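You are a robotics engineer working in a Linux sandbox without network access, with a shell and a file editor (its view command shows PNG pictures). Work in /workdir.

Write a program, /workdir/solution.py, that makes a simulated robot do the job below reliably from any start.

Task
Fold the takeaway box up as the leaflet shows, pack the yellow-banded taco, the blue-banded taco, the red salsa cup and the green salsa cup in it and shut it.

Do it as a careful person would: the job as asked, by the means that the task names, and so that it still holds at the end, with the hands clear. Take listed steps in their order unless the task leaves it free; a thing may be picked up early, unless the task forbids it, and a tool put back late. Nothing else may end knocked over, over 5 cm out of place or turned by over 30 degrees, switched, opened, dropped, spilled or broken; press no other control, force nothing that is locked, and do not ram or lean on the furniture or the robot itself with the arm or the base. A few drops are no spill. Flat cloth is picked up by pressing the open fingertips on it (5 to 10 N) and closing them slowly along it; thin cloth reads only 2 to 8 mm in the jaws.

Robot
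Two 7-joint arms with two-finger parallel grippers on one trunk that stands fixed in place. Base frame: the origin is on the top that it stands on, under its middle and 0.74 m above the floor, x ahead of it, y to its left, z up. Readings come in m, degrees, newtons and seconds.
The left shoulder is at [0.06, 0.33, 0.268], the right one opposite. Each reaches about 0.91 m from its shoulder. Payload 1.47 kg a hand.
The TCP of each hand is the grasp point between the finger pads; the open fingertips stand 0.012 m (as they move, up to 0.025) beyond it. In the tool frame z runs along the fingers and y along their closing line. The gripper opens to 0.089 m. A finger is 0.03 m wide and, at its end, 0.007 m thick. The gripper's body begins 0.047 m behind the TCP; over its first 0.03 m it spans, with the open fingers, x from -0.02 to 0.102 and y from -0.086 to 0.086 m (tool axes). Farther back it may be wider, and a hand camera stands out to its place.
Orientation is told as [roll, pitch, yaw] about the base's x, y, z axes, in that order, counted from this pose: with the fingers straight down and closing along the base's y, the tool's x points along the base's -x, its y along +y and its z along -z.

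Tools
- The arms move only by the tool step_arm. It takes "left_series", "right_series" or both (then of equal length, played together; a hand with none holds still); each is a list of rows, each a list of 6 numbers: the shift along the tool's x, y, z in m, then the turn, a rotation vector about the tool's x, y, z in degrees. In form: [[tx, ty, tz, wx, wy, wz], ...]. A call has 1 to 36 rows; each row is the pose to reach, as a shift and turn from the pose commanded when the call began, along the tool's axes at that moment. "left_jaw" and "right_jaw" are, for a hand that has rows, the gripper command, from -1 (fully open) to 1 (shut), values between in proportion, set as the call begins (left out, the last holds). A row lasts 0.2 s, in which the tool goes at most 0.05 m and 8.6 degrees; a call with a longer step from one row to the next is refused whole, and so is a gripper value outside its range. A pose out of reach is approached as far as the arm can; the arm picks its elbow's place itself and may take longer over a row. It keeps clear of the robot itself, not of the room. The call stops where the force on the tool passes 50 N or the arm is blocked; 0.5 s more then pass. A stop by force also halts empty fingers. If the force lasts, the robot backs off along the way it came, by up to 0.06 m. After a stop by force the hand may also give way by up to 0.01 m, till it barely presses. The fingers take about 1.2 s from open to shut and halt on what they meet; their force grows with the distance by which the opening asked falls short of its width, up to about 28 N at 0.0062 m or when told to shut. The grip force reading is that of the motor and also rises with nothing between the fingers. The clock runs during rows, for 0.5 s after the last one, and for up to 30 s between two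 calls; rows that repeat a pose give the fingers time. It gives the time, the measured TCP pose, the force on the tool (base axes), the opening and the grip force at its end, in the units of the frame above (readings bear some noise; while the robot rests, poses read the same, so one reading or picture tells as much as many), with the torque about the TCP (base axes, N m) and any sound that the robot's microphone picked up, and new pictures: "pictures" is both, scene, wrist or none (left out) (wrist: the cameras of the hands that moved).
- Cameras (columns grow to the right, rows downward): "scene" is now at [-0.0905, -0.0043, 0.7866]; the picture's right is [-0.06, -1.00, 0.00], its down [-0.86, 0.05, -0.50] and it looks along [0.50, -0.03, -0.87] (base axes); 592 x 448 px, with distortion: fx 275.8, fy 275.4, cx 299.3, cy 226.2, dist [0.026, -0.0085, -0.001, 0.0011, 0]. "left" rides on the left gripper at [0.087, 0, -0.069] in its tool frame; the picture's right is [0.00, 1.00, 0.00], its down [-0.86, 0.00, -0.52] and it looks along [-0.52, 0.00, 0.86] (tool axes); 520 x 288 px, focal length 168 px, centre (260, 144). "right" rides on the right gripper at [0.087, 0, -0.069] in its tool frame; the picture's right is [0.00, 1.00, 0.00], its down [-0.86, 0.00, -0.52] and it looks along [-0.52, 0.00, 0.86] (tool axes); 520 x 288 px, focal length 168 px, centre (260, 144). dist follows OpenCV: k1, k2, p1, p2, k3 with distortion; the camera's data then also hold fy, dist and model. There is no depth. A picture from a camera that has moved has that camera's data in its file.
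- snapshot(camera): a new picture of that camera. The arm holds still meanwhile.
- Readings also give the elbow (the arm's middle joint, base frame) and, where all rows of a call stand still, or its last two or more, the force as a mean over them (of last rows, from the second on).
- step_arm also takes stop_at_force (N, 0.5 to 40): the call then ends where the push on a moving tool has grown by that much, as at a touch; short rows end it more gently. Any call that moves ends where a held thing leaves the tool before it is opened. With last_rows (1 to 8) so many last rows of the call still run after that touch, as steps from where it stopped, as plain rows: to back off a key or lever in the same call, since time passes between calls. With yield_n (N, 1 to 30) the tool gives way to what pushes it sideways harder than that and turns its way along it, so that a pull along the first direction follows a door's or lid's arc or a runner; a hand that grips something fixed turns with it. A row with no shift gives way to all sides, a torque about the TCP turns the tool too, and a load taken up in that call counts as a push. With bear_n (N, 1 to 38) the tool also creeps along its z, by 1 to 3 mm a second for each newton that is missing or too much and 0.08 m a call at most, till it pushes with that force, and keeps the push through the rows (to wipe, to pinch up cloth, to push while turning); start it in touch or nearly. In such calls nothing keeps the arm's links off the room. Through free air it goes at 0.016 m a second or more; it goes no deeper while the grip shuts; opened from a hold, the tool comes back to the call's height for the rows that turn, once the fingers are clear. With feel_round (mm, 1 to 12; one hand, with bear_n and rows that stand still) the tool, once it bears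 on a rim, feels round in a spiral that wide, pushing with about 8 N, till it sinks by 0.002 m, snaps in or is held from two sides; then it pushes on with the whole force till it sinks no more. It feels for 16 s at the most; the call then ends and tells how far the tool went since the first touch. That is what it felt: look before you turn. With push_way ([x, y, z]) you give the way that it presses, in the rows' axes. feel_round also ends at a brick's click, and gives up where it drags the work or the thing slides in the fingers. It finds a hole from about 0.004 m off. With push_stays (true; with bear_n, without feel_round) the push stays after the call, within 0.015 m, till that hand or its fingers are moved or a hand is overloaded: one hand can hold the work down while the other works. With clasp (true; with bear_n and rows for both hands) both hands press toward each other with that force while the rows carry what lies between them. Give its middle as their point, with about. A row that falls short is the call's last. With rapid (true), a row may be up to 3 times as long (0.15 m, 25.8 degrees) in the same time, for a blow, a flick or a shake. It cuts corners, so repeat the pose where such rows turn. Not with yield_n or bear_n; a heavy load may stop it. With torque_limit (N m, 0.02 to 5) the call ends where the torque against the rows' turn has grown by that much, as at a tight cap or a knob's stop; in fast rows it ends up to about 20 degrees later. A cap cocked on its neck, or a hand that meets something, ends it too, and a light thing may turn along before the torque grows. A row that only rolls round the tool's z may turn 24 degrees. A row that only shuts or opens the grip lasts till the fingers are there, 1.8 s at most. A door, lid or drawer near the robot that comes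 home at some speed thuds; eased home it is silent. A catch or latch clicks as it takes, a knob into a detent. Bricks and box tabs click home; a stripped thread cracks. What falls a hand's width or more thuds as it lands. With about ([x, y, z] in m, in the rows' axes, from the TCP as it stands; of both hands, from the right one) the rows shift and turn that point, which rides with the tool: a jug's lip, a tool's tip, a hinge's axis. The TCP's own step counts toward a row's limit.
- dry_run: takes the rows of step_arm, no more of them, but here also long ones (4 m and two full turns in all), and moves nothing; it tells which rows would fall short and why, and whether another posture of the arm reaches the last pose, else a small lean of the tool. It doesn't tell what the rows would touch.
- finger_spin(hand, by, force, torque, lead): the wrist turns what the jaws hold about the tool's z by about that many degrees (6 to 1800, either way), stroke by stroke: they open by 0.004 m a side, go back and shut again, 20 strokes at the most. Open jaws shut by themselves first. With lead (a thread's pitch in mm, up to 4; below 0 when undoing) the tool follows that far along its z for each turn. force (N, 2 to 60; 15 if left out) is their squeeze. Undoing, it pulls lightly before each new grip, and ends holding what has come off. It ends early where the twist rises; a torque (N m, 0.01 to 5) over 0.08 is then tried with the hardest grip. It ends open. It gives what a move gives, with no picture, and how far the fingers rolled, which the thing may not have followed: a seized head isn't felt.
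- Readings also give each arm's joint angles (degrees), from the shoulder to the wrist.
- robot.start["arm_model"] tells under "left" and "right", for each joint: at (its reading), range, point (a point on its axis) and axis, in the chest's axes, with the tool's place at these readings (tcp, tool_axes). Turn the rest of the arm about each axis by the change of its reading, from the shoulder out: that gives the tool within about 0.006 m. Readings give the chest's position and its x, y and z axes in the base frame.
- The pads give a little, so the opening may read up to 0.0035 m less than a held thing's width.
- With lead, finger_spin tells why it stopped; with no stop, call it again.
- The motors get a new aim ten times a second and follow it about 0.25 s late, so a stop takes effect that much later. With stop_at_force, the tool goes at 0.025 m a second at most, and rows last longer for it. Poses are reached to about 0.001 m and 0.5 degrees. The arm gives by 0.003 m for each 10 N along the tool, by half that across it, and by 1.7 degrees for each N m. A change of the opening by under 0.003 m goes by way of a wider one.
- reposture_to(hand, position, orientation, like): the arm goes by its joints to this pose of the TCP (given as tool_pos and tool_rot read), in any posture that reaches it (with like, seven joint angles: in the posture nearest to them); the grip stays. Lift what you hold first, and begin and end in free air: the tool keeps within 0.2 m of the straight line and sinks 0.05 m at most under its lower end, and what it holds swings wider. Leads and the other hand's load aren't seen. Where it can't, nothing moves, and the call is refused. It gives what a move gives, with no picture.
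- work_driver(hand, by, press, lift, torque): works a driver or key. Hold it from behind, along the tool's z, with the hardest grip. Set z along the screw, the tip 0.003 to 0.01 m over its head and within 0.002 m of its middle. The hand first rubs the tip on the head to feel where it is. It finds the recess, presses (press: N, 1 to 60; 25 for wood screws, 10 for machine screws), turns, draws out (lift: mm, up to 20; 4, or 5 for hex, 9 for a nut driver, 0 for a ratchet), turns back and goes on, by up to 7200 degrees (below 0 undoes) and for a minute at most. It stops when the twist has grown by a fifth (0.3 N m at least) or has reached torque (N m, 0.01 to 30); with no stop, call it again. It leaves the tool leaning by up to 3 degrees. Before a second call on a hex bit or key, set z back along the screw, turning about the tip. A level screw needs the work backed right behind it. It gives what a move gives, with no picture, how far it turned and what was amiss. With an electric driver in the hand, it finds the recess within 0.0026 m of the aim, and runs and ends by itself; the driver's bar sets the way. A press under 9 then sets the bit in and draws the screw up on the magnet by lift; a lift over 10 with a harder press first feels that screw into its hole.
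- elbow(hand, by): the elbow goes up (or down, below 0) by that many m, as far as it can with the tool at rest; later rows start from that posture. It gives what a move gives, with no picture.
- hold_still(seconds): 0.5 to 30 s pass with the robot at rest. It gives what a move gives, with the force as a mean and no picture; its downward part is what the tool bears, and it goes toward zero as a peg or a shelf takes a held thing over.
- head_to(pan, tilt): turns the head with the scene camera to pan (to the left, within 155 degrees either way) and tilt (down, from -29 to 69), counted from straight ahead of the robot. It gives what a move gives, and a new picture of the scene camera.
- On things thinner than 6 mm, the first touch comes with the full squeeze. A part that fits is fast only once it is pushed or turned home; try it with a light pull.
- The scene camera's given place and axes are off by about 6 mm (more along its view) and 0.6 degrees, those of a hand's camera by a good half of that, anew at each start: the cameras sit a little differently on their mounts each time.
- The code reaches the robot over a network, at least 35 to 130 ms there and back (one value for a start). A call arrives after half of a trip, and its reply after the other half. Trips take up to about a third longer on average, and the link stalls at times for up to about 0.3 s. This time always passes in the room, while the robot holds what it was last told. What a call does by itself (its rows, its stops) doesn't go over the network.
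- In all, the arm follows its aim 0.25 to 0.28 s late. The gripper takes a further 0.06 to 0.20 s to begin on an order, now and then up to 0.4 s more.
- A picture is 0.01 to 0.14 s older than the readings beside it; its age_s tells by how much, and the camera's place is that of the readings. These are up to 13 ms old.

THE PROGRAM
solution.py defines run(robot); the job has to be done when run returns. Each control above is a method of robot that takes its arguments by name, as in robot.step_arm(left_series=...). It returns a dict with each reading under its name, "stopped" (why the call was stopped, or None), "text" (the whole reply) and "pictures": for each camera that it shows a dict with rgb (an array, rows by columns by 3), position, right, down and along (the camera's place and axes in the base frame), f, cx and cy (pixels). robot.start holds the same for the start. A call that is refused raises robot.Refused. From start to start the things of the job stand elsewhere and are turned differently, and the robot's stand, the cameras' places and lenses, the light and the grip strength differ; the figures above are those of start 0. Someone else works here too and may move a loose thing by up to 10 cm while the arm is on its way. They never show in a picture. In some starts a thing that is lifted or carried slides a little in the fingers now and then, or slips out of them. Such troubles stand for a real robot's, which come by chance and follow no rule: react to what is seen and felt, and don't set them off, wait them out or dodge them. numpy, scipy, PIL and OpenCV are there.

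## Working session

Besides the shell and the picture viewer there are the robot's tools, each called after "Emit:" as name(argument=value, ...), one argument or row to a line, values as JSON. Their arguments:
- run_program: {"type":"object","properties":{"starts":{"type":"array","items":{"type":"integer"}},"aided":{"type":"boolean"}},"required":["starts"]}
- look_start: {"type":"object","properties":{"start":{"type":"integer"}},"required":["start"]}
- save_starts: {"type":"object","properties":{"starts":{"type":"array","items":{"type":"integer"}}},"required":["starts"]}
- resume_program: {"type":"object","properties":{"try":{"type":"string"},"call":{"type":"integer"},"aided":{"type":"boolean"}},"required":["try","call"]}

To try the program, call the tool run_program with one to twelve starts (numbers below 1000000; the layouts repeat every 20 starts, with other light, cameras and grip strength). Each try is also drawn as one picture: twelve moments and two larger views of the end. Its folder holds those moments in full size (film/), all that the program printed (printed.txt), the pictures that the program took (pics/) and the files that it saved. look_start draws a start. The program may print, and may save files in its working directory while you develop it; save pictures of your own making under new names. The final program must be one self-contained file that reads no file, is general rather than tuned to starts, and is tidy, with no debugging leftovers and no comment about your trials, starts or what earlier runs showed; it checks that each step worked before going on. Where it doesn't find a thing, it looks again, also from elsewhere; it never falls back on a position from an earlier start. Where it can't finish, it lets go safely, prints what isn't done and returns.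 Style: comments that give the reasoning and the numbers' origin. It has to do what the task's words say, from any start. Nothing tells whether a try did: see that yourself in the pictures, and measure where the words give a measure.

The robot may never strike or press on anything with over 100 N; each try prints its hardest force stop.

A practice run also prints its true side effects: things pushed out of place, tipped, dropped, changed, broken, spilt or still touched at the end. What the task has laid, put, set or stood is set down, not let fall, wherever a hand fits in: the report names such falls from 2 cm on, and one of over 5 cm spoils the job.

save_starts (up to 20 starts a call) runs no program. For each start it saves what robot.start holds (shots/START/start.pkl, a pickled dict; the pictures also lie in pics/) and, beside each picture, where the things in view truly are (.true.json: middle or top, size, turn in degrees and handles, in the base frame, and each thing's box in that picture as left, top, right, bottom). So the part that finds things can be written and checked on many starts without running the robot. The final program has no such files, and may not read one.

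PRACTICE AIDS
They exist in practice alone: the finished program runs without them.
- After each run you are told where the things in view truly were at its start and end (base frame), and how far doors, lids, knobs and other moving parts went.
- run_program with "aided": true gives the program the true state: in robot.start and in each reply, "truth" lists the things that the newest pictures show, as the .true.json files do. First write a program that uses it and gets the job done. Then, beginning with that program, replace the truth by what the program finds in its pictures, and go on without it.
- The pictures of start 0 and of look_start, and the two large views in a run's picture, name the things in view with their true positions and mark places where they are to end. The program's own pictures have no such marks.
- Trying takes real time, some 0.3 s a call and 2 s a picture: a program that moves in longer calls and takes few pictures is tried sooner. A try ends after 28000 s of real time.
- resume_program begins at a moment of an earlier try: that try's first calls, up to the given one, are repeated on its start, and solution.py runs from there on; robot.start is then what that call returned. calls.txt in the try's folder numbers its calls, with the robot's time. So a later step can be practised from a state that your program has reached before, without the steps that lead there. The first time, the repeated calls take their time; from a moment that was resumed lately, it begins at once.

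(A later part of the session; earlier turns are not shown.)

```bash
cd /workdir && cat src/30_hands.py src/40_route.py src/50_job.py
```

```text
# ---------------------------------------------------------------------------- the hands
#
# A pose is [x, y, z, yaw, lean_x, lean_y]: the TCP, the hand's turn about its fingers, and how
# far its wrist leans toward +x and +y. The left hand has its camera at the back at yaw 0,
# forward at 180 and outward at 270; the right hand has the same at the negative yaws. Yaws are
# never wrapped, so that a path between two of them stays within the wrist's range.

FINGERS_DOWN = np.diag([-1.0, 1.0, -1.0])
OPEN = 0.089
FAR_SIDE = np.array([-0.015, 0, 0])  # a finger's narrow side away from the camera (half of 30 mm)
FINGER_BACK = np.array([0, 0.0045, 0])  # a point on the back of a shut fingertip


class Upset(Exception):
    """A step cannot go on as planned: the hands draw back, look, and try again."""


def tool_axes(poses):
    """The tool's axes (as columns) at a pose, or at each of an array of them."""
    zero = 0 * poses[..., 3]
    lean = turned(np.stack([-poses[..., 5], poses[..., 4], zero], -1))
    return lean @ turned(np.stack([zero, zero, poses[..., 3]], -1)) @ FINGERS_DOWN


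def pose_of(position, axes, near_yaw):
    up = -axes[:, 2]
    aslant = np.hypot(*up[:2])
    lean = up[:2] / max(aslant, 1e-9) * math.degrees(math.atan2(aslant, up[2]))
    rest = tool_axes(np.r_[0, 0, 0, 0, lean]).T @ axes
    yaw = -math.degrees(math.atan2(rest[1, 0], rest[0, 0]))
    return np.r_[position, near_yaw + wrapped(yaw - near_yaw), lean]


def finger_length(width):
    """How far the fingertips stand beyond the TCP: they swing on links of 55 mm, from 12 mm
    beyond it when open to 25 mm when nearly shut."""
    return math.sqrt(0.055 ** 2 - (width / 2 - 0.009) ** 2) - 0.030


def tip_pose(tip, yaw, lean, width, offset=(0, 0, 0)):
    """The pose that puts the fingertips' middle, plus an offset in tool axes, at a point."""
    pose = np.r_[tip, yaw, lean].astype(float)
    pose[:3] -= tool_axes(pose) @ (np.array([0, 0, finger_length(width)]) + offset)
    return pose


def raised(pose, height):
    return pose + [0, 0, height, 0, 0, 0]


def rows_for(start, path):
    """Rows of step_arm for a path. Past half a turn the rotation vector keeps its direction."""
    axes, rows, last = tool_axes(start), [], np.zeros(3)
    for pose in path:
        turn = Rotation.from_matrix(axes.T @ tool_axes(pose)).as_rotvec(degrees=True)
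        long_way = turn * (1 - 360 / max(np.linalg.norm(turn), 1e-9))
        last = turn if np.linalg.norm(turn - last) <= np.linalg.norm(long_way - last) else long_way
        rows.append([*axes.T @ (pose - start)[:3], *last])
    return rows


class Hand:
    """One arm. Its rows count from the pose last commanded, which is kept as aim."""

    def __init__(self, job, name):
        self.job, self.name, self.side = job, name, SIDE[name]
        self.shoulder = np.array([0.06, 0.33 * self.side, 0.268])
        self.aim, self.aim_known = self.pose, True
        self.laden = False

    @property
    def other(self):
        return self.job.hands[OTHER[self.name]]

    def reading(self, key):
        return self.job.reply.get(f'{self.name}_{key}')

    @property
    def pose(self):
        """The measured pose. The wrist's last joint tells which of the equal yaws it has."""
        position = np.array(self.reading('tool_pos'))
        axes = Rotation.from_euler('xyz', self.reading('tool_rot'), degrees=True).as_matrix()
        yaw = self.bearing(position) + self.side * (180 + self.reading('joint angles')[6])
        return pose_of(position, axes @ FINGERS_DOWN, yaw)

    @property
    def force(self):
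        """The force on the tool in the box's axes; the mean where there is one."""
        mean = self.reading('mean force')
        return self.job.card.axes.T @ (self.reading('force') if mean is None else mean)

    @property
    def width(self):
        return self.reading('width')

    @property
    def grip(self):
        return self.reading('grasp_force')

    def bearing(self, point):
        return math.degrees(math.atan2(point[1] - self.shoulder[1], point[0] - self.shoulder[0]))

    def miss(self, pose):
        """What to add to a pose to make up for the 1 to 3 mm by which the arm stands off it."""
        return np.clip(pose - self.pose, -0.003, 0.003) * [1, 1, 1, 0, 0, 0]

    def go(self, path, width=None, pace=0.045, spin=8, rest=0, touch=None):
        """Move through a pose or a list of them, at most pace m and spin degrees a row, and
        stay for rest rows. With touch (N) stop there, and return whether that happened."""
        poses, ahead = [self.aim, *np.atleast_2d(path)], []
        for a, b in zip(poses, poses[1:]):
            rows = max(np.linalg.norm((b - a)[:3]) / pace, np.linalg.norm((b - a)[3:]) / spin)
            ahead += list(np.linspace(a, b, max(1, math.ceil(rows - 1e-6)) + 1)[1:])
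        ahead += ahead[-1:] * rest
        order = {}
        if width is not None:
            order[f'{self.name}_jaw'] = float(np.clip(1 - 2 * width / OPEN, -1, 1))
        if touch is not None:
            order['stop_at_force'] = touch
        part, ahead = ahead[:36], ahead[36:]
        order[f'{self.name}_series'] = rows_for(self.aim, part)
        reply = self.job.note(self.job.robot.step_arm(**order))
        if reply['stopped']:
            others_aim = self.other.aim
            for hand in (self, self.other):
                hand.aim, hand.aim_known = hand.pose, False
            if 'left the tool' in reply['stopped'] and not self.laden:
                # Card that slides off open fingers also ends a call. The stop takes the other
                # hand's push away, so that is put back before going on.
                self.other.go(others_aim)
                done = min(int(re.search(r'row (\d+)', reply['text']).group(1)), len(part))
                return self.go(part[done - 1:] + ahead, width, touch=touch)
            if touch is not None and 'left the tool' not in reply['stopped']:
                return True
            raise Upset(f'the {self.name} hand was stopped: {reply["stopped"]}')
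        self.aim = part[-1]
        if 'out of reach' in reply['text']:
            self.aim, self.aim_known = self.pose, False
            if np.linalg.norm((self.aim - part[-1])[:3]) > 0.008:
                raise Upset(f'the {self.name} hand cannot reach its place')
        return bool(ahead) and self.go(ahead, width, touch=touch)

    def feel_to(self, path, touch=15, rest=1):
        """Go slowly through what should be free air; a touch there ends the step."""
        if self.go(path, touch=touch, rest=rest):
            raise Upset(f'the {self.name} hand met something')

    def jaws(self, width, rest=4):
        self.go(self.aim, width, rest=rest)

    def travel(self, goal, width=None, load=(), **options):
        """Go to a pose by a way that clears the box, the food and the robot itself."""
        room = Room(self, max(width or 0, self.width), load)
        self.go(route(room, self.aim, goal), width, **options)

    def reaches(self, path):
        text = self.job.robot.dry_run(**{f'{self.name}_series': rows_for(self.aim, path)})['text']
        return 'fall short' not in text

    def reposture(self, joints):
        angles = Rotation.from_matrix(tool_axes(self.aim) @ FINGERS_DOWN).as_euler('xyz', True)
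        self.job.note(self.job.robot.reposture_to(
            hand=self.name, position=self.aim[:3].tolist(), orientation=angles.tolist(),
            like=list(joints)))
        self.aim_known = True

    def take_aim(self):
        """After a stop the commanded pose is known only roughly; set it anew, in free air."""
        if not self.aim_known:
            self.reposture(self.reading('joint angles'))

    def hold_down(self, pose, force):
        """Set the fingertips on the card at this pose and press with that force (N).

        The arm gives 0.4 mm for each newton, but as little as 0.1 mm close to its base, so a
        hard push is built up in small steps. Under load the tip creeps some 2.5 mm away from the
        shoulder. Open fingers are not to be pushed sideways against that: they would fold in.
        """
        stride = 0.006 if force < 25 else 0.002
        creep = unit((self.shoulder - pose[:3])[:2]) * 0.0026
        self.feel_to(raised(pose, 0.005))
        self.go(pose + [*creep, -stride, 0, 0, 0], pace=0.003, rest=2)
        if self.pose[2] > pose[2] + 0.005:
            raise Upset('the holding hand did not get down to the card')
        for _ in range(12):
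            error = self.force - [0, 0, force]
            error[:2] *= self.width < 0.05 and self.force[2] > 5
            if np.abs(error).max() <= 2.5 or self.aim[2] < pose[2] - 0.02:
                break
            give = np.clip(0.8 * (self.pose - self.aim)[2] / max(self.force[2], 1), 5e-5, 4.2e-4)
            shift = self.job.card.axes @ np.clip(error * [4.2e-4, 4.2e-4, give], -stride, stride)
            self.go(self.aim + np.r_[shift, 0, 0, 0], pace=0.003, rest=2)
        if self.force[2] < 0.6 * force:
            raise Upset('the holding hand found nothing to press on')

    def lift_off(self, *then):
        """End a push straight upward, so that the card is not dragged along."""
        pose = self.pose
        self.go([pose, raised(pose, 0.004)], pace=0.006)
        self.go([raised(pose, 0.05), *then])


# ---------------------------------------------------------------------------- ways through the air


def hand_balls(width):
    """Balls (x, y, z, radius in tool axes) that enclose a hand; the last one is the wrist."""
    tip, balls = finger_length(width), []
    for s in (1, -1):
        balls += [(0, s * (width / 2 + 0.003), tip - 0.012, 0.015),  # fingertip
                  (0, s * (width / 2 + 0.006), tip - 0.04, 0.016),  # finger
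                  (0, s * (width / 2 + 0.025), -0.055, 0.02),  # knuckle
                  (0, s * 0.028, -0.065, 0.03)]  # palm
    return np.array(balls + [(0.092, 0, -0.086, 0.026), (0.055, 0, -0.11, 0.02),  # camera
                             (0, 0, -0.11, 0.05), (-0.035, 0, -0.10, 0.028), (0, 0, -0.18, 0.04),
                             (0, 0, -0.25, 0.055)])


def arm_balls(hand, poses, width, load=()):
    """Middles and radii of the balls of load, hand and (the last two) forearm at each pose."""
    balls = np.vstack([*load, hand_balls(width)])
    middles = poses[:, None, :3] + balls[:, :3] @ tool_axes(poses).transpose(0, 2, 1)
    wrists = middles[:, -1]
    toward = hand.shoulder - wrists
    toward[:, 2] = np.maximum(toward[:, 2], 0) + 0.05  # the elbow stays above the wrist
    toward /= np.linalg.norm(toward, axis=1, keepdims=True)
    forearms = wrists[:, None] + toward[:, None] * [[0.07], [0.14]]
    return np.concatenate([middles, forearms], 1), np.r_[balls[:, 3], 0.055, 0.05]


def food_balls(name, place):
    """Balls that enclose a food at its place."""
    return [np.r_[place[:2] + along * heading(place[2]), 0.013, 0.024]
            for along in ((-0.032, 0, 0.032) if name in TACOS else (0,))]


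def rod_distance(points, start, end):
    start, along = np.array(start, float), np.subtract(end, start)
    share = np.clip((points - start) @ along / (along @ along), 0, 1)
    return np.linalg.norm(points - start - share[..., None] * along, axis=-1)


class Room:
    """What one hand has to keep clear of; the robot does not keep its hands apart by itself."""

    def __init__(self, hand, width, load=(), skip=None):
        self.hand, self.width, self.load = hand, width, load
        self.card = cKDTree(hand.job.card.cloud())
        middles, radii = arm_balls(hand.other, hand.other.aim[None], hand.other.width)
        things = [np.c_[middles[0], radii]]
        for name, place in hand.job.food.items():
            things += food_balls(name, place) if name != skip else []
        self.things = np.vstack(things)

    def gaps(self, poses, table=True):
        """The least clearance at each pose. The arm's own limits count as obstacles too."""
        middles, radii = arm_balls(self.hand, poses, self.width, self.load)
        to_things = np.linalg.norm(middles[:, :, None] - self.things[:, :3], axis=-1)
        free = np.minimum.reduce([
            self.card.query(middles, distance_upper_bound=0.1)[0],
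            (to_things - self.things[:, 3]).min(-1),
            rod_distance(middles, (0, 0, 0), (-0.03, 0, 0.8)) - 0.03,  # the head's post
            rod_distance(middles, (0.045, 0, 0), (0.045, 0, 0.08)) - 0.03,  # and its foot
            middles[..., 2] + (0.01 if table else 1)])
        for hand in (self.hand, self.hand.other):
            column = rod_distance(middles[:, :-2], hand.shoulder * [1, 1, 0], hand.shoulder)
            free[:, :-2] = np.minimum(free[:, :-2], column - 0.072)
        # The elbow lets the wrist be 0.215 to 0.66 m from the shoulder, and the wrist rolls
        # 175 degrees either way from the arm's own direction.
        arm = middles[:, -3] - self.hand.shoulder
        length = np.linalg.norm(arm, axis=1)
        roll = poses[:, 3] - np.degrees(np.arctan2(arm[:, 1], arm[:, 0])) - 180 * self.hand.side
        return np.minimum.reduce([(free - radii).min(1), length - 0.215, 0.66 - length,
                                  (175 - np.abs(roll)) * 0.002])

    def shafts(self, poses):
        """The least clearance on the last 90 mm down to each of these poses on the table."""
        return np.min([self.gaps(raised(poses, z), table=False) for z in (0, 0.03, 0.06, 0.09)], 0)


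def turn_lean(poses, way):
    """Poses with the lean turned by the yaw; between such poses a hand keeps its tilt."""
    poses = np.array(poses, float)
    lean = (poses[..., 4] + 1j * poses[..., 5]) * np.exp(1j * way * np.radians(poses[..., 3]))
    poses[..., 4], poses[..., 5] = lean.real, lean.imag
    return poses


def route(room, start, goal, margin=0.022):
    """A short way by two points that keeps the margin where it can (a cross-entropy search).

    With a load the way is also kept low, and the hand's tilt steady.
    """
    laden = len(room.load) > 0
    ends = turn_lean([start, goal], -1)
    shares = np.linspace(0, 1, 11)[1:, None]

    def corners(vias):
        both = np.broadcast_to(ends, (len(vias), 2, 6))
        return np.concatenate([both[:, :1], vias, both[:, 1:]], 1)

    def costs(vias):
        points = corners(vias)
        legs = np.diff(points, axis=1)
        poses = turn_lean(points[:, :-1, None] + legs[:, :, None] * shares, 1)
        gaps = room.gaps(poses.reshape(-1, 6)).reshape(poses.shape[:3])
        lengths = np.linalg.norm(legs * [1, 1, 1, 0.001, 0.002, 0.002], axis=2, keepdims=True)
        toll = 1 + (np.maximum(0, margin - gaps) / 0.004) ** 2 + 15 * laden * poses[..., 2]
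        return ((lengths / len(shares) + 0.003) * toll).sum((1, 2)), gaps.min((1, 2))

    best = straight = ends[0] + (ends[1] - ends[0]) * np.array([[1], [2]]) / 3
    (lowest,), (gap,) = costs(best[None])
    enough = min(0.012, room.gaps(np.array([start, goal])).min() - 0.002)
    dice = np.random.default_rng(0)
    for attempt in range(5 if gap < margin else 0):
        middle = straight
        spread = np.array([0.08, 0.08, 0.06, 45] + [0 if laden else 12] * 2) * (1 + attempt / 3)
        for _ in range(14):
            vias = middle + spread * dice.standard_normal((80, 2, 6))
            cost, gaps = costs(vias)
            top = np.argsort(cost)[:10]
            middle, spread = vias[top].mean(0), (spread + vias[top].std(0)) / 2
            if cost[top[0]] < lowest:
                best, lowest, gap = vias[top[0]], cost[top[0]], gaps[top[0]]
        if gap >= enough:
            break
    points = corners(best[None])[0]
    path = [np.linspace(a, b, int(abs(b[3] - a[3]) / 15) + 2)[1:]
            for a, b in zip(points, points[1:])]
    return list(turn_lean(np.vstack(path), 1))


# ---------------------------------------------------------------------------- keeping track

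LOCKED_SIDE = {'outer': 90, 'rim': 89, 'inner': 91, 'front ear': 90, 'back ear': 90}
# X and Y of each food in the box. The tacos lie from front to back, a finger's room apart.
SPOTS = dict(zip(TACOS + CUPS, [(-0.004, -0.04), (-0.004, 0.013), (-0.029, 0.042), (0.021, 0.042)]))
GOOD_FIT, FAIR_FIT = 0.85, 0.7  # shares of the card's outline that have to match


class Job:
    """The robot, and all that is known of the box and the food."""

    def __init__(self, robot):
        self.robot, self.reply = robot, robot.start
        self.hands = {name: Hand(self, name) for name in HANDS}
        self.left, self.right = self.hands['left'], self.hands['right']
        # The mounts' errors, as given for the robot: 6 mm and 0.6 degrees, half that on a hand.
        self.cameras = {'scene': Camera(0.006, 0.6), 'left': Camera(0.0035, 0.35),
                        'right': Camera(0.0035, 0.35)}
        self.card = self.seen_card = Card({'x': 0.25})  # a stand-in till the blank is found
        self.worked = []  # folds bent since the last look
        self.tabs = dict.fromkeys(HANDS, 0)  # how many tabs of each side are home
        self.edge = None  # x of the table's far edge
        self.food = {}  # name: (x, y, turn, tipped), of what has still to be packed
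        self.packed = {}  # name: (X, Y), of what is in the box
        self.mislaid = set()  # food that has slipped or gone missing, and so may have tipped over
        self.clicks = 0

    @property
    def locked(self):
        return [side for side, tabs in self.tabs.items() if tabs >= 2]

    def note(self, reply):
        self.reply = reply
        self.clicks += reply['text'].count('click')
        return reply

    def wait(self, seconds):
        self.note(self.robot.hold_still(seconds=seconds))

    def pose(self, tip, yaw, lean_x=0, lean_y=0, width=0.0, offset=(0, 0, 0)):
        """As tip_pose, with point, yaw and lean given in the box frame."""
        return tip_pose(self.card.to_base(np.array(tip, float)), yaw + self.card['turn'],
                        self.card.axes[:2, :2] @ [lean_x, lean_y], width, offset)

    def expect(self, changes):
        """Note what a step should have done; the next look starts from there."""
        self.card = self.card.but(changes)
        self.worked += [key for key in changes if key in FOLDS]

    def look(self, *cameras):
        return [View(self.cameras[name], self.robot.snapshot(camera=name)['pictures'][name])
                for name in cameras or self.cameras]

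    def refit(self, views):
        """Fit the card as expected; failing that, search for it and doubt every fold."""
        held = [f'{side} {fold}' for side in self.locked for fold in LOCKED_SIDE]
        loose = [key for key in FOLDS if key not in held]
        card = track(views, self.card, [], [])[0]
        fits = [track(views, card, [key for key in loose if key in self.worked], loose)]
        for guess in (self.card, self.seen_card):
            if max(agreed for _, agreed in fits) < GOOD_FIT:
                card = track(views, search(views, guess, 0.135, 45), [], [])[0]
                fits.append(track(views, card, loose, loose))
        return max(fits, key=lambda fit: fit[1])

    def find(self, views, name, expected=None, ways_up=None):
        ways_up = ways_up or (FOOD_MODELS[name] if name in self.mislaid else [0])
        return find_food(views, name, self.card, self.edge, ways_up, expected)

    def sight(self, hand, name, *hints):
        return self.find(self.look(hand.name), name, *hints)

    def note_place(self, name, place):
        """A food counts as packed once it is seen on its spot in the folded box."""
        if place is None:
            return
        spot = self.card.to_box(np.r_[place[:2], 0])[:2]
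        askew = place[3] or name in TACOS and abs(wrapped(place[2] - self.card['turn'], 180)) > 20
        if len(self.locked) == 2 and np.abs(spot - SPOTS[name]).max() < 0.014 and not askew:
            self.packed[name] = spot
            self.food.pop(name, None)
        else:
            self.food[name] = place

    def note_food(self, views):
        for name in TACOS + CUPS:
            if name not in self.packed:
                self.note_place(name, self.find(views, name))


def watch_pose(hand, back=0.0):
    """Ahead of the box and to its side, with the camera looking down and back at it."""
    card, s = hand.job.card, hand.side
    tip = [max(card['x'], 0.29) + 0.06, card['y'] + (0.15 + back) * s, 0.18 + back]
    return tip_pose(tip, 225 * s, [15.5, 15.5 * s], OPEN)


def stand_by(hand, pose):
    """Bring a hand to a pose in free air and open it, which clears its camera's view."""
    if np.abs((hand.aim - pose) * [1, 1, 1, 0.002, 0.002, 0.002]).max() > 0.02:
        hand.travel(pose, rest=2)
    hand.take_aim()
    if hand.width < OPEN - 0.004:
        hand.jaws(OPEN)


def stand_aside(hand, way=0.08):
    stand_by(hand, watch_pose(hand) + [0, way * hand.side, 0, 0, 0, 0])


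def review(first):
    """Draw both hands back, this one first, and see where the box is and how it is folded."""
    job = first.job
    for back in (0.0, 0.07):
        for hand in (first, first.other):
            stand_by(hand, watch_pose(hand, back))
        views = job.look()
        card, agreed = job.refit(views)
        if agreed > FAIR_FIT:
            job.card = job.seen_card = card
            job.worked = []
            job.note_food(views)
            return
    raise GiveUp('the box cannot be made out')


def box_moved(hand):
    """Whether the box has been moved since the last look; if so its new place is noted."""
    job = hand.job
    views = job.look(hand.name, 'scene')
    here, agreed = track(views, job.card, [], [])
    there, rival = track(views, search(views, job.card, 0.12, 30), [], [])
    found = there if rival > agreed + 0.1 else here
    shift = np.linalg.norm(found.origin - job.card.origin)
    moved = shift > 0.008 or abs(found['turn'] - job.card['turn']) > 4
    if moved and max(agreed, rival) > 0.5:
        job.card = found
    return job.card is found


def confirm(hand):
    """Just before a first touch, see that the box is still where it was."""
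    if box_moved(hand):
        raise Upset('the box has been moved')


def survey(job):
    """Find the blank, the table's edge and the food, and calibrate the cameras on the blank.

    A camera's error on its mount turns with the hand and the blank's place does not, so views
    at several yaws tell the two apart.
    """
    # The hand that is farther over on the other's side clears the middle first.
    for hand in sorted(job.hands.values(), key=lambda hand: hand.side * hand.aim[1]):
        stand_by(hand, np.array([0.40, 0.28 * hand.side, 0.26, 180 * hand.side, 0, 0]))
        hand.reposture([0, 0, 0, 120, 0, 70, 0])  # elbow up, and no joint near its limit
    job.robot.head_to(pan=0, tilt=62)
    views = job.look()
    learn_cast(views, grid((0.22, 0, 0), (0.12, 0.3, 0), (0.005, 0.005, 1)))
    job.card = search(views, job.card, 0.21, 75)
    for hand in job.hands.values():
        s = hand.side
        stand_by(hand, np.array([0.31, job.card['y'] / 2 + 0.15 * s, 0.17, 270 * s, 0, 15 * s]))
    views += job.look(*HANDS)
    for hand in job.hands.values():
        s = hand.side
        stand_by(hand, np.array([0.33, job.card['y'] / 2 + 0.20 * s, 0.21, 150 * s, 12, 15 * s]))
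    views += job.look(*HANDS)
    for hand in job.hands.values():
        stand_by(hand, watch_pose(hand))
    views += job.look()
    learn_cast(views, job.card.cloud())
    card, agreed = fit_outline(views, job.card, {'x': 0.02, 'y': 0.02, 'turn': 6},
                               list(job.cameras.values()))
    edge = table_edge(views, card)
    if agreed > GOOD_FIT and edge is not None:
        job.card = job.seen_card = card
        job.edge = edge
        job.note_food(views)


def look_for(job, name):
    """Look for a food from over each part of the table in turn."""
    for x, y in ((0.36, 0.44), (0.32, 0.16), (0.44, 0.30)):
        for hand in (job.right, job.left) if name in TACOS else (job.left, job.right):
            stand_aside(hand.other)
            stand_by(hand, np.array([x, y * hand.side, 0.27, 180 * hand.side, 8, 0]))
            job.note_food(job.look(hand.name, 'scene'))
            if name in job.food or name in job.packed:
                return
    raise Upset(f'the {name} cannot be found')
```

```bash
cd /workdir && cat src/60_fold.py
```

```text
# ---------------------------------------------------------------------------- folding the box
#
# Points are in the box frame and follow from the blank's measures above. s is 1 for the left
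# hand and side, -1 for the right. Leans and yaws are chosen so that the bodies and cameras of
# the hands stay off the card and off each other.

WALL_X, WALL_Y = 0.064, 0.0983  # the floor's creases
AJAR = 0.04  # an opening that goes over a wall with room to spare


def on_panel(angle, along, under=HALF_THICK):
    """How far out from the crease, and how high, a point of a panel at this angle lies.

    along counts from the crease, under from the panel's middle plane toward its underside.
    """
    cos, sin = heading(angle)
    return np.array([along * cos + under * sin, HALF_THICK + along * sin - under * cos])


def pinch(hand, pose):
    """Take one thickness of card between the fingers."""
    hand.feel_to(pose)
    hand.jaws(0)
    if not 0.0012 < hand.width < 0.007:
        raise Upset(f'the {hand.name} hand has not got the card')


def fold_front(job):
    """Raise the front wall where the blank lies; from then on it is the box's handle.

    One hand holds the floor down with 36 N. The other pushes on the wall's 3 mm edge with
    17 N, at which friction lifts it. That leaves it a little off the table, and a second
    stroke gets under it.
    """
    def room(hand):
        work, hold = (job.card.to_base([x, 0.03 * hand.side, 0]) for x in (0.08, -0.03))
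        return min(rod_distance(hold, hand.shoulder * [1, 1, 0], work),
                   rod_distance(work, hand.other.shoulder * [1, 1, 0], hold))

    hand = max(job.hands.values(), key=room)
    holder, s, edge = hand.other, hand.side, 0.0573

    def at(out, z, angle=0):
        lean = np.interp(angle, [40, 100], [0, 21])
        return job.pose([WALL_X + out, 0.03 * s, z], 180 * s, lean, offset=FAR_SIDE)

    def hold(z):
        return job.pose([-0.035, 0.03 * s, z], 0, -14, 0, OPEN, -FAR_SIDE)

    hand.travel(at(0.096, 0.06), 0)
    holder.travel(hold(0.05), OPEN, rest=2)
    confirm(holder)
    holder.hold_down(hold(0.003), 36)
    hand.go([at(0.066, 0.03), at(0.064, 0.006)], rest=1)
    hand.go(at(0.064, 0.002), pace=0.003, rest=1)
    table = 0.0003 + hand.miss(at(0.064, 0.002))[2]
    hand.go(at(0.064, table), pace=0.003, rest=1)
    push = 0.005
    for _ in range(4):
        hand.go(at(edge - push, table), pace=0.004, rest=2)
        missing = 17 - hand.force[0]
        if missing < 2.5 or push > 0.013:
            break
        push += min(0.004, missing * 0.00055)  # arm and fingers give 0.55 mm for each newton
    hand.go([at(*on_panel(a, edge) + [-push, table]) for a in range(4, 25, 4)], rest=1)
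    hand.go([at(0.066, 0.024), at(0.066, 0.006)], pace=0.01, rest=1)
    push -= 0.003
    hand.go([at(0.064, table), at(edge - push, table)], pace=0.003, rest=1)
    # As the wall rises the fingertip slides from its edge down onto its face.
    hand.go([at(*on_panel(a, edge) - [np.interp(a, [40, 80], [push, 0.003]),
                                      np.interp(a, [40, 80], [0.003, 0.01])], a)
             for a in [*range(8, 40, 4), *range(40, 89, 8)]], rest=1)
    hand.go([at(*on_panel(a, 0.047), a) for a in range(96, 161, 8)], rest=2)
    job.wait(12)
    hand.go([at(*on_panel(a, 0.047), a) for a in range(150, 69, -20)] + [at(0.056, 0.09)])
    holder.lift_off()
    # The ears are bent outward where they lay on the side panels.
    job.expect({'front': 90, 'left front ear': -30, 'right front ear': -30})
    review(hand)


def food_gaps(job, shape, places):
    """How far from the food the card, folded as in shape, is at each place (x, y, turn)."""
    balls = np.array([ball for name, place in job.food.items() for ball in food_balls(name, place)]
                     or [(9, 9, 0, 0)])
    flat = cKDTree(shape.but({'x': 0, 'y': 0, 'turn': 0}).cloud()[:, :2])
    in_box = (balls[:, :3] - (places * [1, 1, 0])[:, None]) @ turned(places * [0, 0, 1])
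    return (flat.query(in_box[..., :2])[0] - balls[:, 3]).min(1)


def slide_way(job, goal):
    """Places that take the box to a goal, by way of one at which it passes the food best."""
    start = np.array([job.card[key] for key in ('x', 'y', 'turn')])
    vias = (start + (goal - start) * grid((0.5, 0.5, 0.5), (0.5, 0.5, 0.5), (0.25, 0.5, 0.25))
            + np.array([0, 1, 0]) * np.linspace(-0.04, 0.04, 5)[:, None, None]).reshape(-1, 3)
    ways = np.concatenate([np.linspace(start, vias, 7)[1:], np.linspace(vias, goal, 7)[1:]])
    gaps = food_gaps(job, job.card, ways.reshape(-1, 3)).reshape(ways.shape[:2])
    detours = np.linalg.norm((vias - (start + goal) / 2) * [1, 1, 0.003], axis=1)
    return ways[:, np.argmin(detours + 1000 * (np.maximum(0.025 - gaps, 0) ** 2).sum(0))]


def carry(job, x, y):
    """Take the box by its front wall and slide it to a place, square to the robot."""
    hand = job.left if job.card['y'] + y > 0 else job.right
    s, start, way = hand.side, job.card, slide_way(job, np.array([x, y, 0]))
    lean = np.clip(90 - start['front'], -6, 6)

    def at(z):
        return job.pose([0.0645 + z * math.tan(math.radians(lean)), 0.03 * s, z], 270 * s, lean)

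    stand_aside(hand.other, 0.04 + max(((start['y'] - way[:, 1]) * s).max(), 0))
    hand.travel(at(0.09), AJAR, rest=2)
    confirm(hand)
    pinch(hand, at(0.03))
    path = []
    for place in way:
        job.card = start.but(dict(zip(('x', 'y', 'turn'), place)))
        path.append(at(0.03))
    hand.go(path, pace=0.015, rest=1)
    hand.jaws(AJAR, 3)
    hand.go(at(0.10))
    review(hand)


def bring_to(job, x):
    """See that the box stands at x, and across where it leaves the hands room beside the food."""
    shape, room = (job.card, 0.06) if len(job.locked) == 2 else (Card(), 0.028)

    def cost(y):
        return 0.2 * abs(y) + max(room - food_gaps(job, shape, np.array([[x, y, 0]]))[0], 0)

    y = min(np.linspace(-0.08, 0.08, 17), key=cost)
    for _ in range(3):
        card = job.card
        if abs(card['x'] - x) < 0.007 and abs(card['turn']) < 4:
            if cost(card['y']) < cost(y) + 0.005:
                return
        carry(job, x, y)
    raise Upset('the box does not stay where it is put')


def bring_to_edge(job):
    """Let the front 36 mm of the floor, and so of the side panels, hang over the table's edge."""
    bring_to(job, job.edge - 0.028)


def behind_lid(hand, out, z, y=0.116, lean=0):
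    """The back of a fingertip so far out from the back wall's crease; by default on the wing."""
    s = hand.side
    return hand.job.pose([-WALL_X - out, y * s, z], 265 * s, lean,
                         -s * np.interp(out, [0.086, 0.136], [0, 4]), offset=FINGER_BACK * s)


def under_wing(hand, angle, away=0.0):
    """An upright finger that reaches 25 to 37 mm below the wing's far edge, which rides on it."""
    out, z = on_panel(angle, 0.17)
    return behind_lid(hand, out + 0.0085 + away, z - np.interp(angle, [45, 70], [0.037, 0.025]))


def sweep_lid(hand):
    """Get a finger behind the raised lid's wing, and sweep lid and back wall upright."""
    first = np.clip(hand.job.card['back'] - 3, 18, 70)
    hand.travel(raised(under_wing(hand, first, 0.021), 0.053), 0)
    hand.feel_to(under_wing(hand, first, 0.016))
    hand.go([under_wing(hand, a) for a in np.linspace(first, 90, 13)], rest=1)


def crease_back(job):
    """Hold the back wall down and tilt the floor up by its handle; then sweep the lid up.

    The tilt leaves the lid 20 degrees off the table, enough for a finger. At that angle it
    weighs as much as the rest and the blank might rock back on it, so the handle is held till
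    the sweep has made it about 40 degrees.
    """
    bring_to(job, max(job.edge - 0.028, 0.372))  # the rising lid has to pass the head's post
    hand = job.left if job.card['y'] > -0.005 else job.right
    holder, s = hand.other, hand.side

    def at(angle, z=0.025):
        lean = 0.42 * angle  # the front wall's own crease gives the rest of the turn
        out, up = 0.1285 * heading(angle) + z * heading(90 + lean)
        return job.pose([out - WALL_X, 0.045 * s, up], 270 * s, -lean)

    def hold(z):
        return job.pose([-0.1, -0.05 * s, z], -270 * s, 0, -16 * s)

    hand.travel(at(0, 0.09), AJAR, rest=2)
    confirm(hand)
    pinch(hand, at(0))
    holder.travel(hold(0.044), 0)
    holder.hold_down(hold(0.007), 16)
    hand.go([at(a) for a in range(6, 61, 6)], rest=12)
    hand.go([at(a) for a in range(50, 19, -10)], rest=1)
    holder.lift_off(job.pose([-0.06, -0.2 * s, 0.16], -265 * s))
    hand.go([at(a) for a in (12, 6, 0)], rest=1)
    job.expect({'back': 21})
    sweep_lid(holder)
    job.wait(3)
    holder.go([under_wing(holder, a) for a in range(80, 29, -10)]
              + [under_wing(holder, 30, 0.016), raised(under_wing(holder, 30, 0.021), 0.05)])
    job.expect({'back': 40})
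    hand.jaws(AJAR, 3)
    hand.go(at(0, 0.1))
    review(hand)


def beside(hand, out, z, lean, x=0.058, lean_x=15, width=0.0):
    """The lower fingertip so far out from the side wall's crease, the wrist leaning outward."""
    s = hand.side
    return hand.job.pose([x, (WALL_Y + out) * s, z], 180 * s, lean_x, lean * s, width,
                         (0, -s * width / 2, 0))


def crease_rim(job, hand):
    """Bend a side panel at its rim while it lies flat, so that it will roll inward later."""
    bring_to_edge(job)
    holder, s = hand.other, hand.side

    def arc(angle):
        return beside(hand, *on_panel(angle, 0.044, 0.005) + [0.0615, 0], 50)

    def hold(z):
        return job.pose([-0.003, 0.112 * s, z], -180 * s, 0, -30 * s, offset=FINGER_BACK * s)

    hand.travel(beside(hand, 0.15, 0.08, 35), 0)
    holder.travel(hold(0.04), 0, rest=2)
    confirm(holder)
    holder.hold_down(hold(0.003), 18)
    hand.feel_to([beside(hand, 0.15, -0.02, 50), beside(hand, 0.105, -0.02, 50)])
    hand.go([arc(a) for a in range(-10, 116, 8)], rest=12)
    hand.go([arc(a) for a in range(100, 39, -15)]
            + [beside(hand, 0.14, 0.03, 50), beside(hand, 0.15, 0.08, 35)])
    holder.lift_off()
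    job.expect({f'{hand.name} rim': 50})
    review(holder)


def fold_back(job):
    """Sweep the lid up and press the back wall over, with the box held by a side panel."""
    bring_to_edge(job)
    hand = job.right if job.card['y'] > -0.005 else job.left
    holder, s, at = hand.other, hand.side, partial(behind_lid, hand)

    def hold(along):
        out, z = on_panel(62, along, 0)
        return job.pose([-0.02, -s * (0.1563 + out), z], -180 * s, 0, -28 * s)

    holder.travel(hold(0.09), AJAR, rest=2)
    confirm(holder)
    pinch(holder, hold(0.028))
    holder.go(raised(hold(0.028), -0.002), rest=1)
    sweep_lid(hand)
    # The finger slides down to the back wall itself, lest the lid's crease give instead.
    hand.go([at(*on_panel(angle, along), y, lean) for angle, along, y, lean in (
        (90, 0.14, 0.116, 0), (106, 0.14, 0.116, -8), (114, 0.135, 0.116, -12),
        (122, 0.125, 0.116, -15), (128, 0.11, 0.116, -15), (128, 0.10, 0.06, -15),
        (130, 0.085, 0.04, -15), (132, 0.07, 0.04, -15), (134, 0.057, 0.04, -12),
        (138, 0.047, 0.04, -8), (146, 0.047, 0.04, -4), (154, 0.047, 0.04, 0),
        (158, 0.047, 0.04, 0))], spin=4.5, rest=2)
    job.wait(12)
    hand.go([at(*on_panel(angle, along), 0.04, lean) for angle, along, lean in (
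        (140, 0.05, -5), (130, 0.07, -12), (120, 0.11, -15), (105, 0.16, -15))]
        + [at(0.046, 0.2, 0.06, -10), at(0.046, 0.2, 0.2), at(-WALL_X, 0.15, 0.24)])
    holder.jaws(AJAR, 3)
    holder.go(hold(0.10))
    job.expect({'back': 88, 'left back ear': -14, 'right back ear': -14})
    review(holder)


def floor_pose(holder, z):
    """Shut fingers over the holder's own half of the floor; high up, farther from the lid."""
    s = holder.side
    return holder.job.pose([np.interp(z, [0.03, 0.1], [-0.011, 0.009]), 0.047 * s, z + 0.0036],
                           270 * s, 13, 14 * s)


def hold_floor(holder):
    holder.travel(floor_pose(holder, 0.10), 0, rest=2)
    confirm(holder)
    holder.feel_to(floor_pose(holder, 0.03), rest=0)
    holder.hold_down(floor_pose(holder, 0.003), 20)


def fold_ear(job, hand, wall):
    """Sweep an ear round its upright crease with a finger's narrow side, to 155 degrees."""
    s, ear = hand.side, f'{hand.name} {wall} ear'

    def at(angle, along=0.037, z=0.031):
        out, inward = on_panel(angle, along, 0.006) - [0, HALF_THICK]
        if wall == 'front':
            return job.pose([WALL_X - inward, (0.095 + out) * s, z], 270 * s, 0, 8 * s,
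                            offset=FAR_SIDE)
        # At the back the hand has to lean away from the lid, and turns as it comes inside.
        return job.pose([inward - WALL_X, (0.095 + out) * s, z],
                        np.interp(angle, [70, 130], [270, 215]) * s,
                        np.interp(angle, [25, 70, 130], [19, 28, 24]),
                        np.interp(angle, [35, 80, 120], [30, 10, 0]) * s, offset=FAR_SIDE)

    behind = min(job.card[ear], 0) - 32
    if wall == 'front':
        hand.travel(at(behind, 0.07, 0.08), 0)
        hand.go(at(behind, 0.07))
    else:
        hand.travel(at(behind + 15, 0.095, 0.06), 0)
        hand.go(at(behind + 5, 0.08))
    top = 158 if wall == 'front' else 155
    hand.go([at(behind + 10, 0.045)] + [at(a) for a in np.linspace(behind + 25, top, 15)], rest=2)
    job.wait(5)
    hand.go([at(a) for a in np.linspace(top, 75, 5)] + [at(65, 0.045, 0.035), at(65, 0.06, 0.09)])
    job.expect({ear: 86, wall: 82})


def fold_ears(job, hand):
    bring_to_edge(job)
    hold_floor(hand.other)
    for wall in ('back', 'front'):
        if job.card[f'{hand.name} {wall} ear'] < EAR_IN:
            fold_ear(job, hand, wall)
    hand.other.lift_off(floor_pose(hand.other, 0.11))
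    review(hand)


def square_walls(job, hand):
    """Folding the ears leaves both walls leaning out; set them upright, or the side wall jams."""
    s = hand.side

    def back(angle, y=0.116):
        out, z = on_panel(angle, 0.135)
        return job.pose([-WALL_X - out, y * s, z], 265 * s, -4, 20 * s, offset=FINGER_BACK * s)

    def front(x, z=0.04):
        return job.pose([x, 0.06 * s, z], 180 * s, 5, offset=FAR_SIDE)

    behind = job.card['back'] - 12
    hand.travel(back(behind, 0.18), 0)
    hand.go([back(behind), back(98)], pace=0.015, rest=3)
    hand.go([back(76), back(76, 0.18)], pace=0.025)
    job.expect({'back': 87})
    hand.travel(front(0.10, 0.06))
    hand.go(front(0.08))
    hand.go(front(0.06), pace=0.006, rest=3)
    hand.go(front(0.10, 0.06), pace=0.02)
    job.expect({'front': 89})


def roll_side(hand):
    """Lift a side wall from below, then shut the fingers round it as its inner half rolls down."""
    def arc(angle):
        return beside(hand, *on_panel(angle, 0.048, 0.005), np.interp(angle, [20, 80], [55, 46]))

    def across(slope, along, z, ajar, away=0.0):
        """Pose and opening with one fingertip on the wall's outside, at height z, and one on
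        its inner half, along from the rim. The wall is ajar degrees short of upright."""
        slant = math.tan(math.radians(ajar))
        span = np.array([0.0072 - (0.062 - z) * slant, 0.062 - z]) + along * heading(slope)
        lean, width = math.degrees(math.atan2(span[1], span[0])), np.hypot(*span)
        return beside(hand, 0.0022 + z * slant + away, z, lean, 0.008, 9, width), width

    hand.travel(beside(hand, 0.15, 0.08, 35), 0)
    hand.feel_to([beside(hand, 0.14, -0.018, 55), beside(hand, 0.052, -0.018, 55)])
    hand.go([arc(a) for a in np.linspace(-6, 86, 12)], rest=8)
    # The wall springs back to about half way, and the open hand takes it up again.
    hand.go([arc(70), arc(50), beside(hand, 0.075, 0.04, 46, 0.008, 9)], rest=1)
    hand.go(*across(24, 0.043, 0.046, 5, 0.1), rest=2)
    upright = across(24, 0.043, 0.046, 5)[0]
    hand.go(upright, pace=0.015, rest=2)
    miss = hand.miss(upright) * [0, 1, 0, 0, 0, 0]
    for stage in ((0, 0.043, 0.039, 5), (-20, 0.043, 0.033, 5), (-38, 0.044, 0.026, 4),
                  (-53, 0.047, 0.018, 3), (-66, 0.052, 0.012, 2)):
        pose, width = across(*stage)
        hand.go(pose + miss, width, pace=0.006, rest=2)


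def fold_side(job):
    """Fold a side wall up and over the ears, and press its two tabs into the floor's slots."""
    bring_to_edge(job)
    # The first side takes more room, which a hand lacks if the box is near its own shoulder.
    first = job.left if job.card['y'] < -0.03 else job.right
    hand = first.other if first.name in job.locked else first
    clicks, s = job.clicks, hand.side
    hold_floor(hand.other)
    if not job.locked:
        square_walls(job, hand)
    roll_side(hand)

    def grip(lean=0, z=0.012):
        return beside(hand, 0.0015, z, lean, 0.008, 9, 0.01)

    def on_rim(z):
        return job.pose([-0.008, 0.0935 * s, z], 180 * s, 9)

    # Three layers of card make 10 mm. If it is more, the tabs drag; rocking the wall frees them.
    hand.go(grip(), 0, rest=5)
    for _ in range(3):
        if hand.width > 0.0115:
            hand.go([grip(10), grip(10), grip()], spin=3, rest=2)
    closed = hand.width < 0.0115
    hand.jaws(0.03, 3)
    hand.go(grip(z=0.09), pace=0.025)
    if closed:
        hand.go(on_rim(0.09), 0, rest=2)
        hand.go(on_rim(0.068))
        hand.go(on_rim(0.056), pace=0.003, rest=2)  # 5 mm below the rim's top: about 15 N
        hand.go(on_rim(0.10))
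    hand.other.lift_off(floor_pose(hand.other, 0.11))
    side = {f'{hand.name} {fold}': angle for fold, angle in LOCKED_SIDE.items()}
    job.expect({**side, 'front': 86, 'back': 85})
    review(hand)
    # Unless its tabs hold it, the wall springs open by tens of degrees.
    if job.card[f'{hand.name} outer'] > 83:
        job.tabs[hand.name] += max(job.clicks - clicks, 1)
        if job.tabs[hand.name] >= 2:
            job.card = job.seen_card = job.card.but(side)
```

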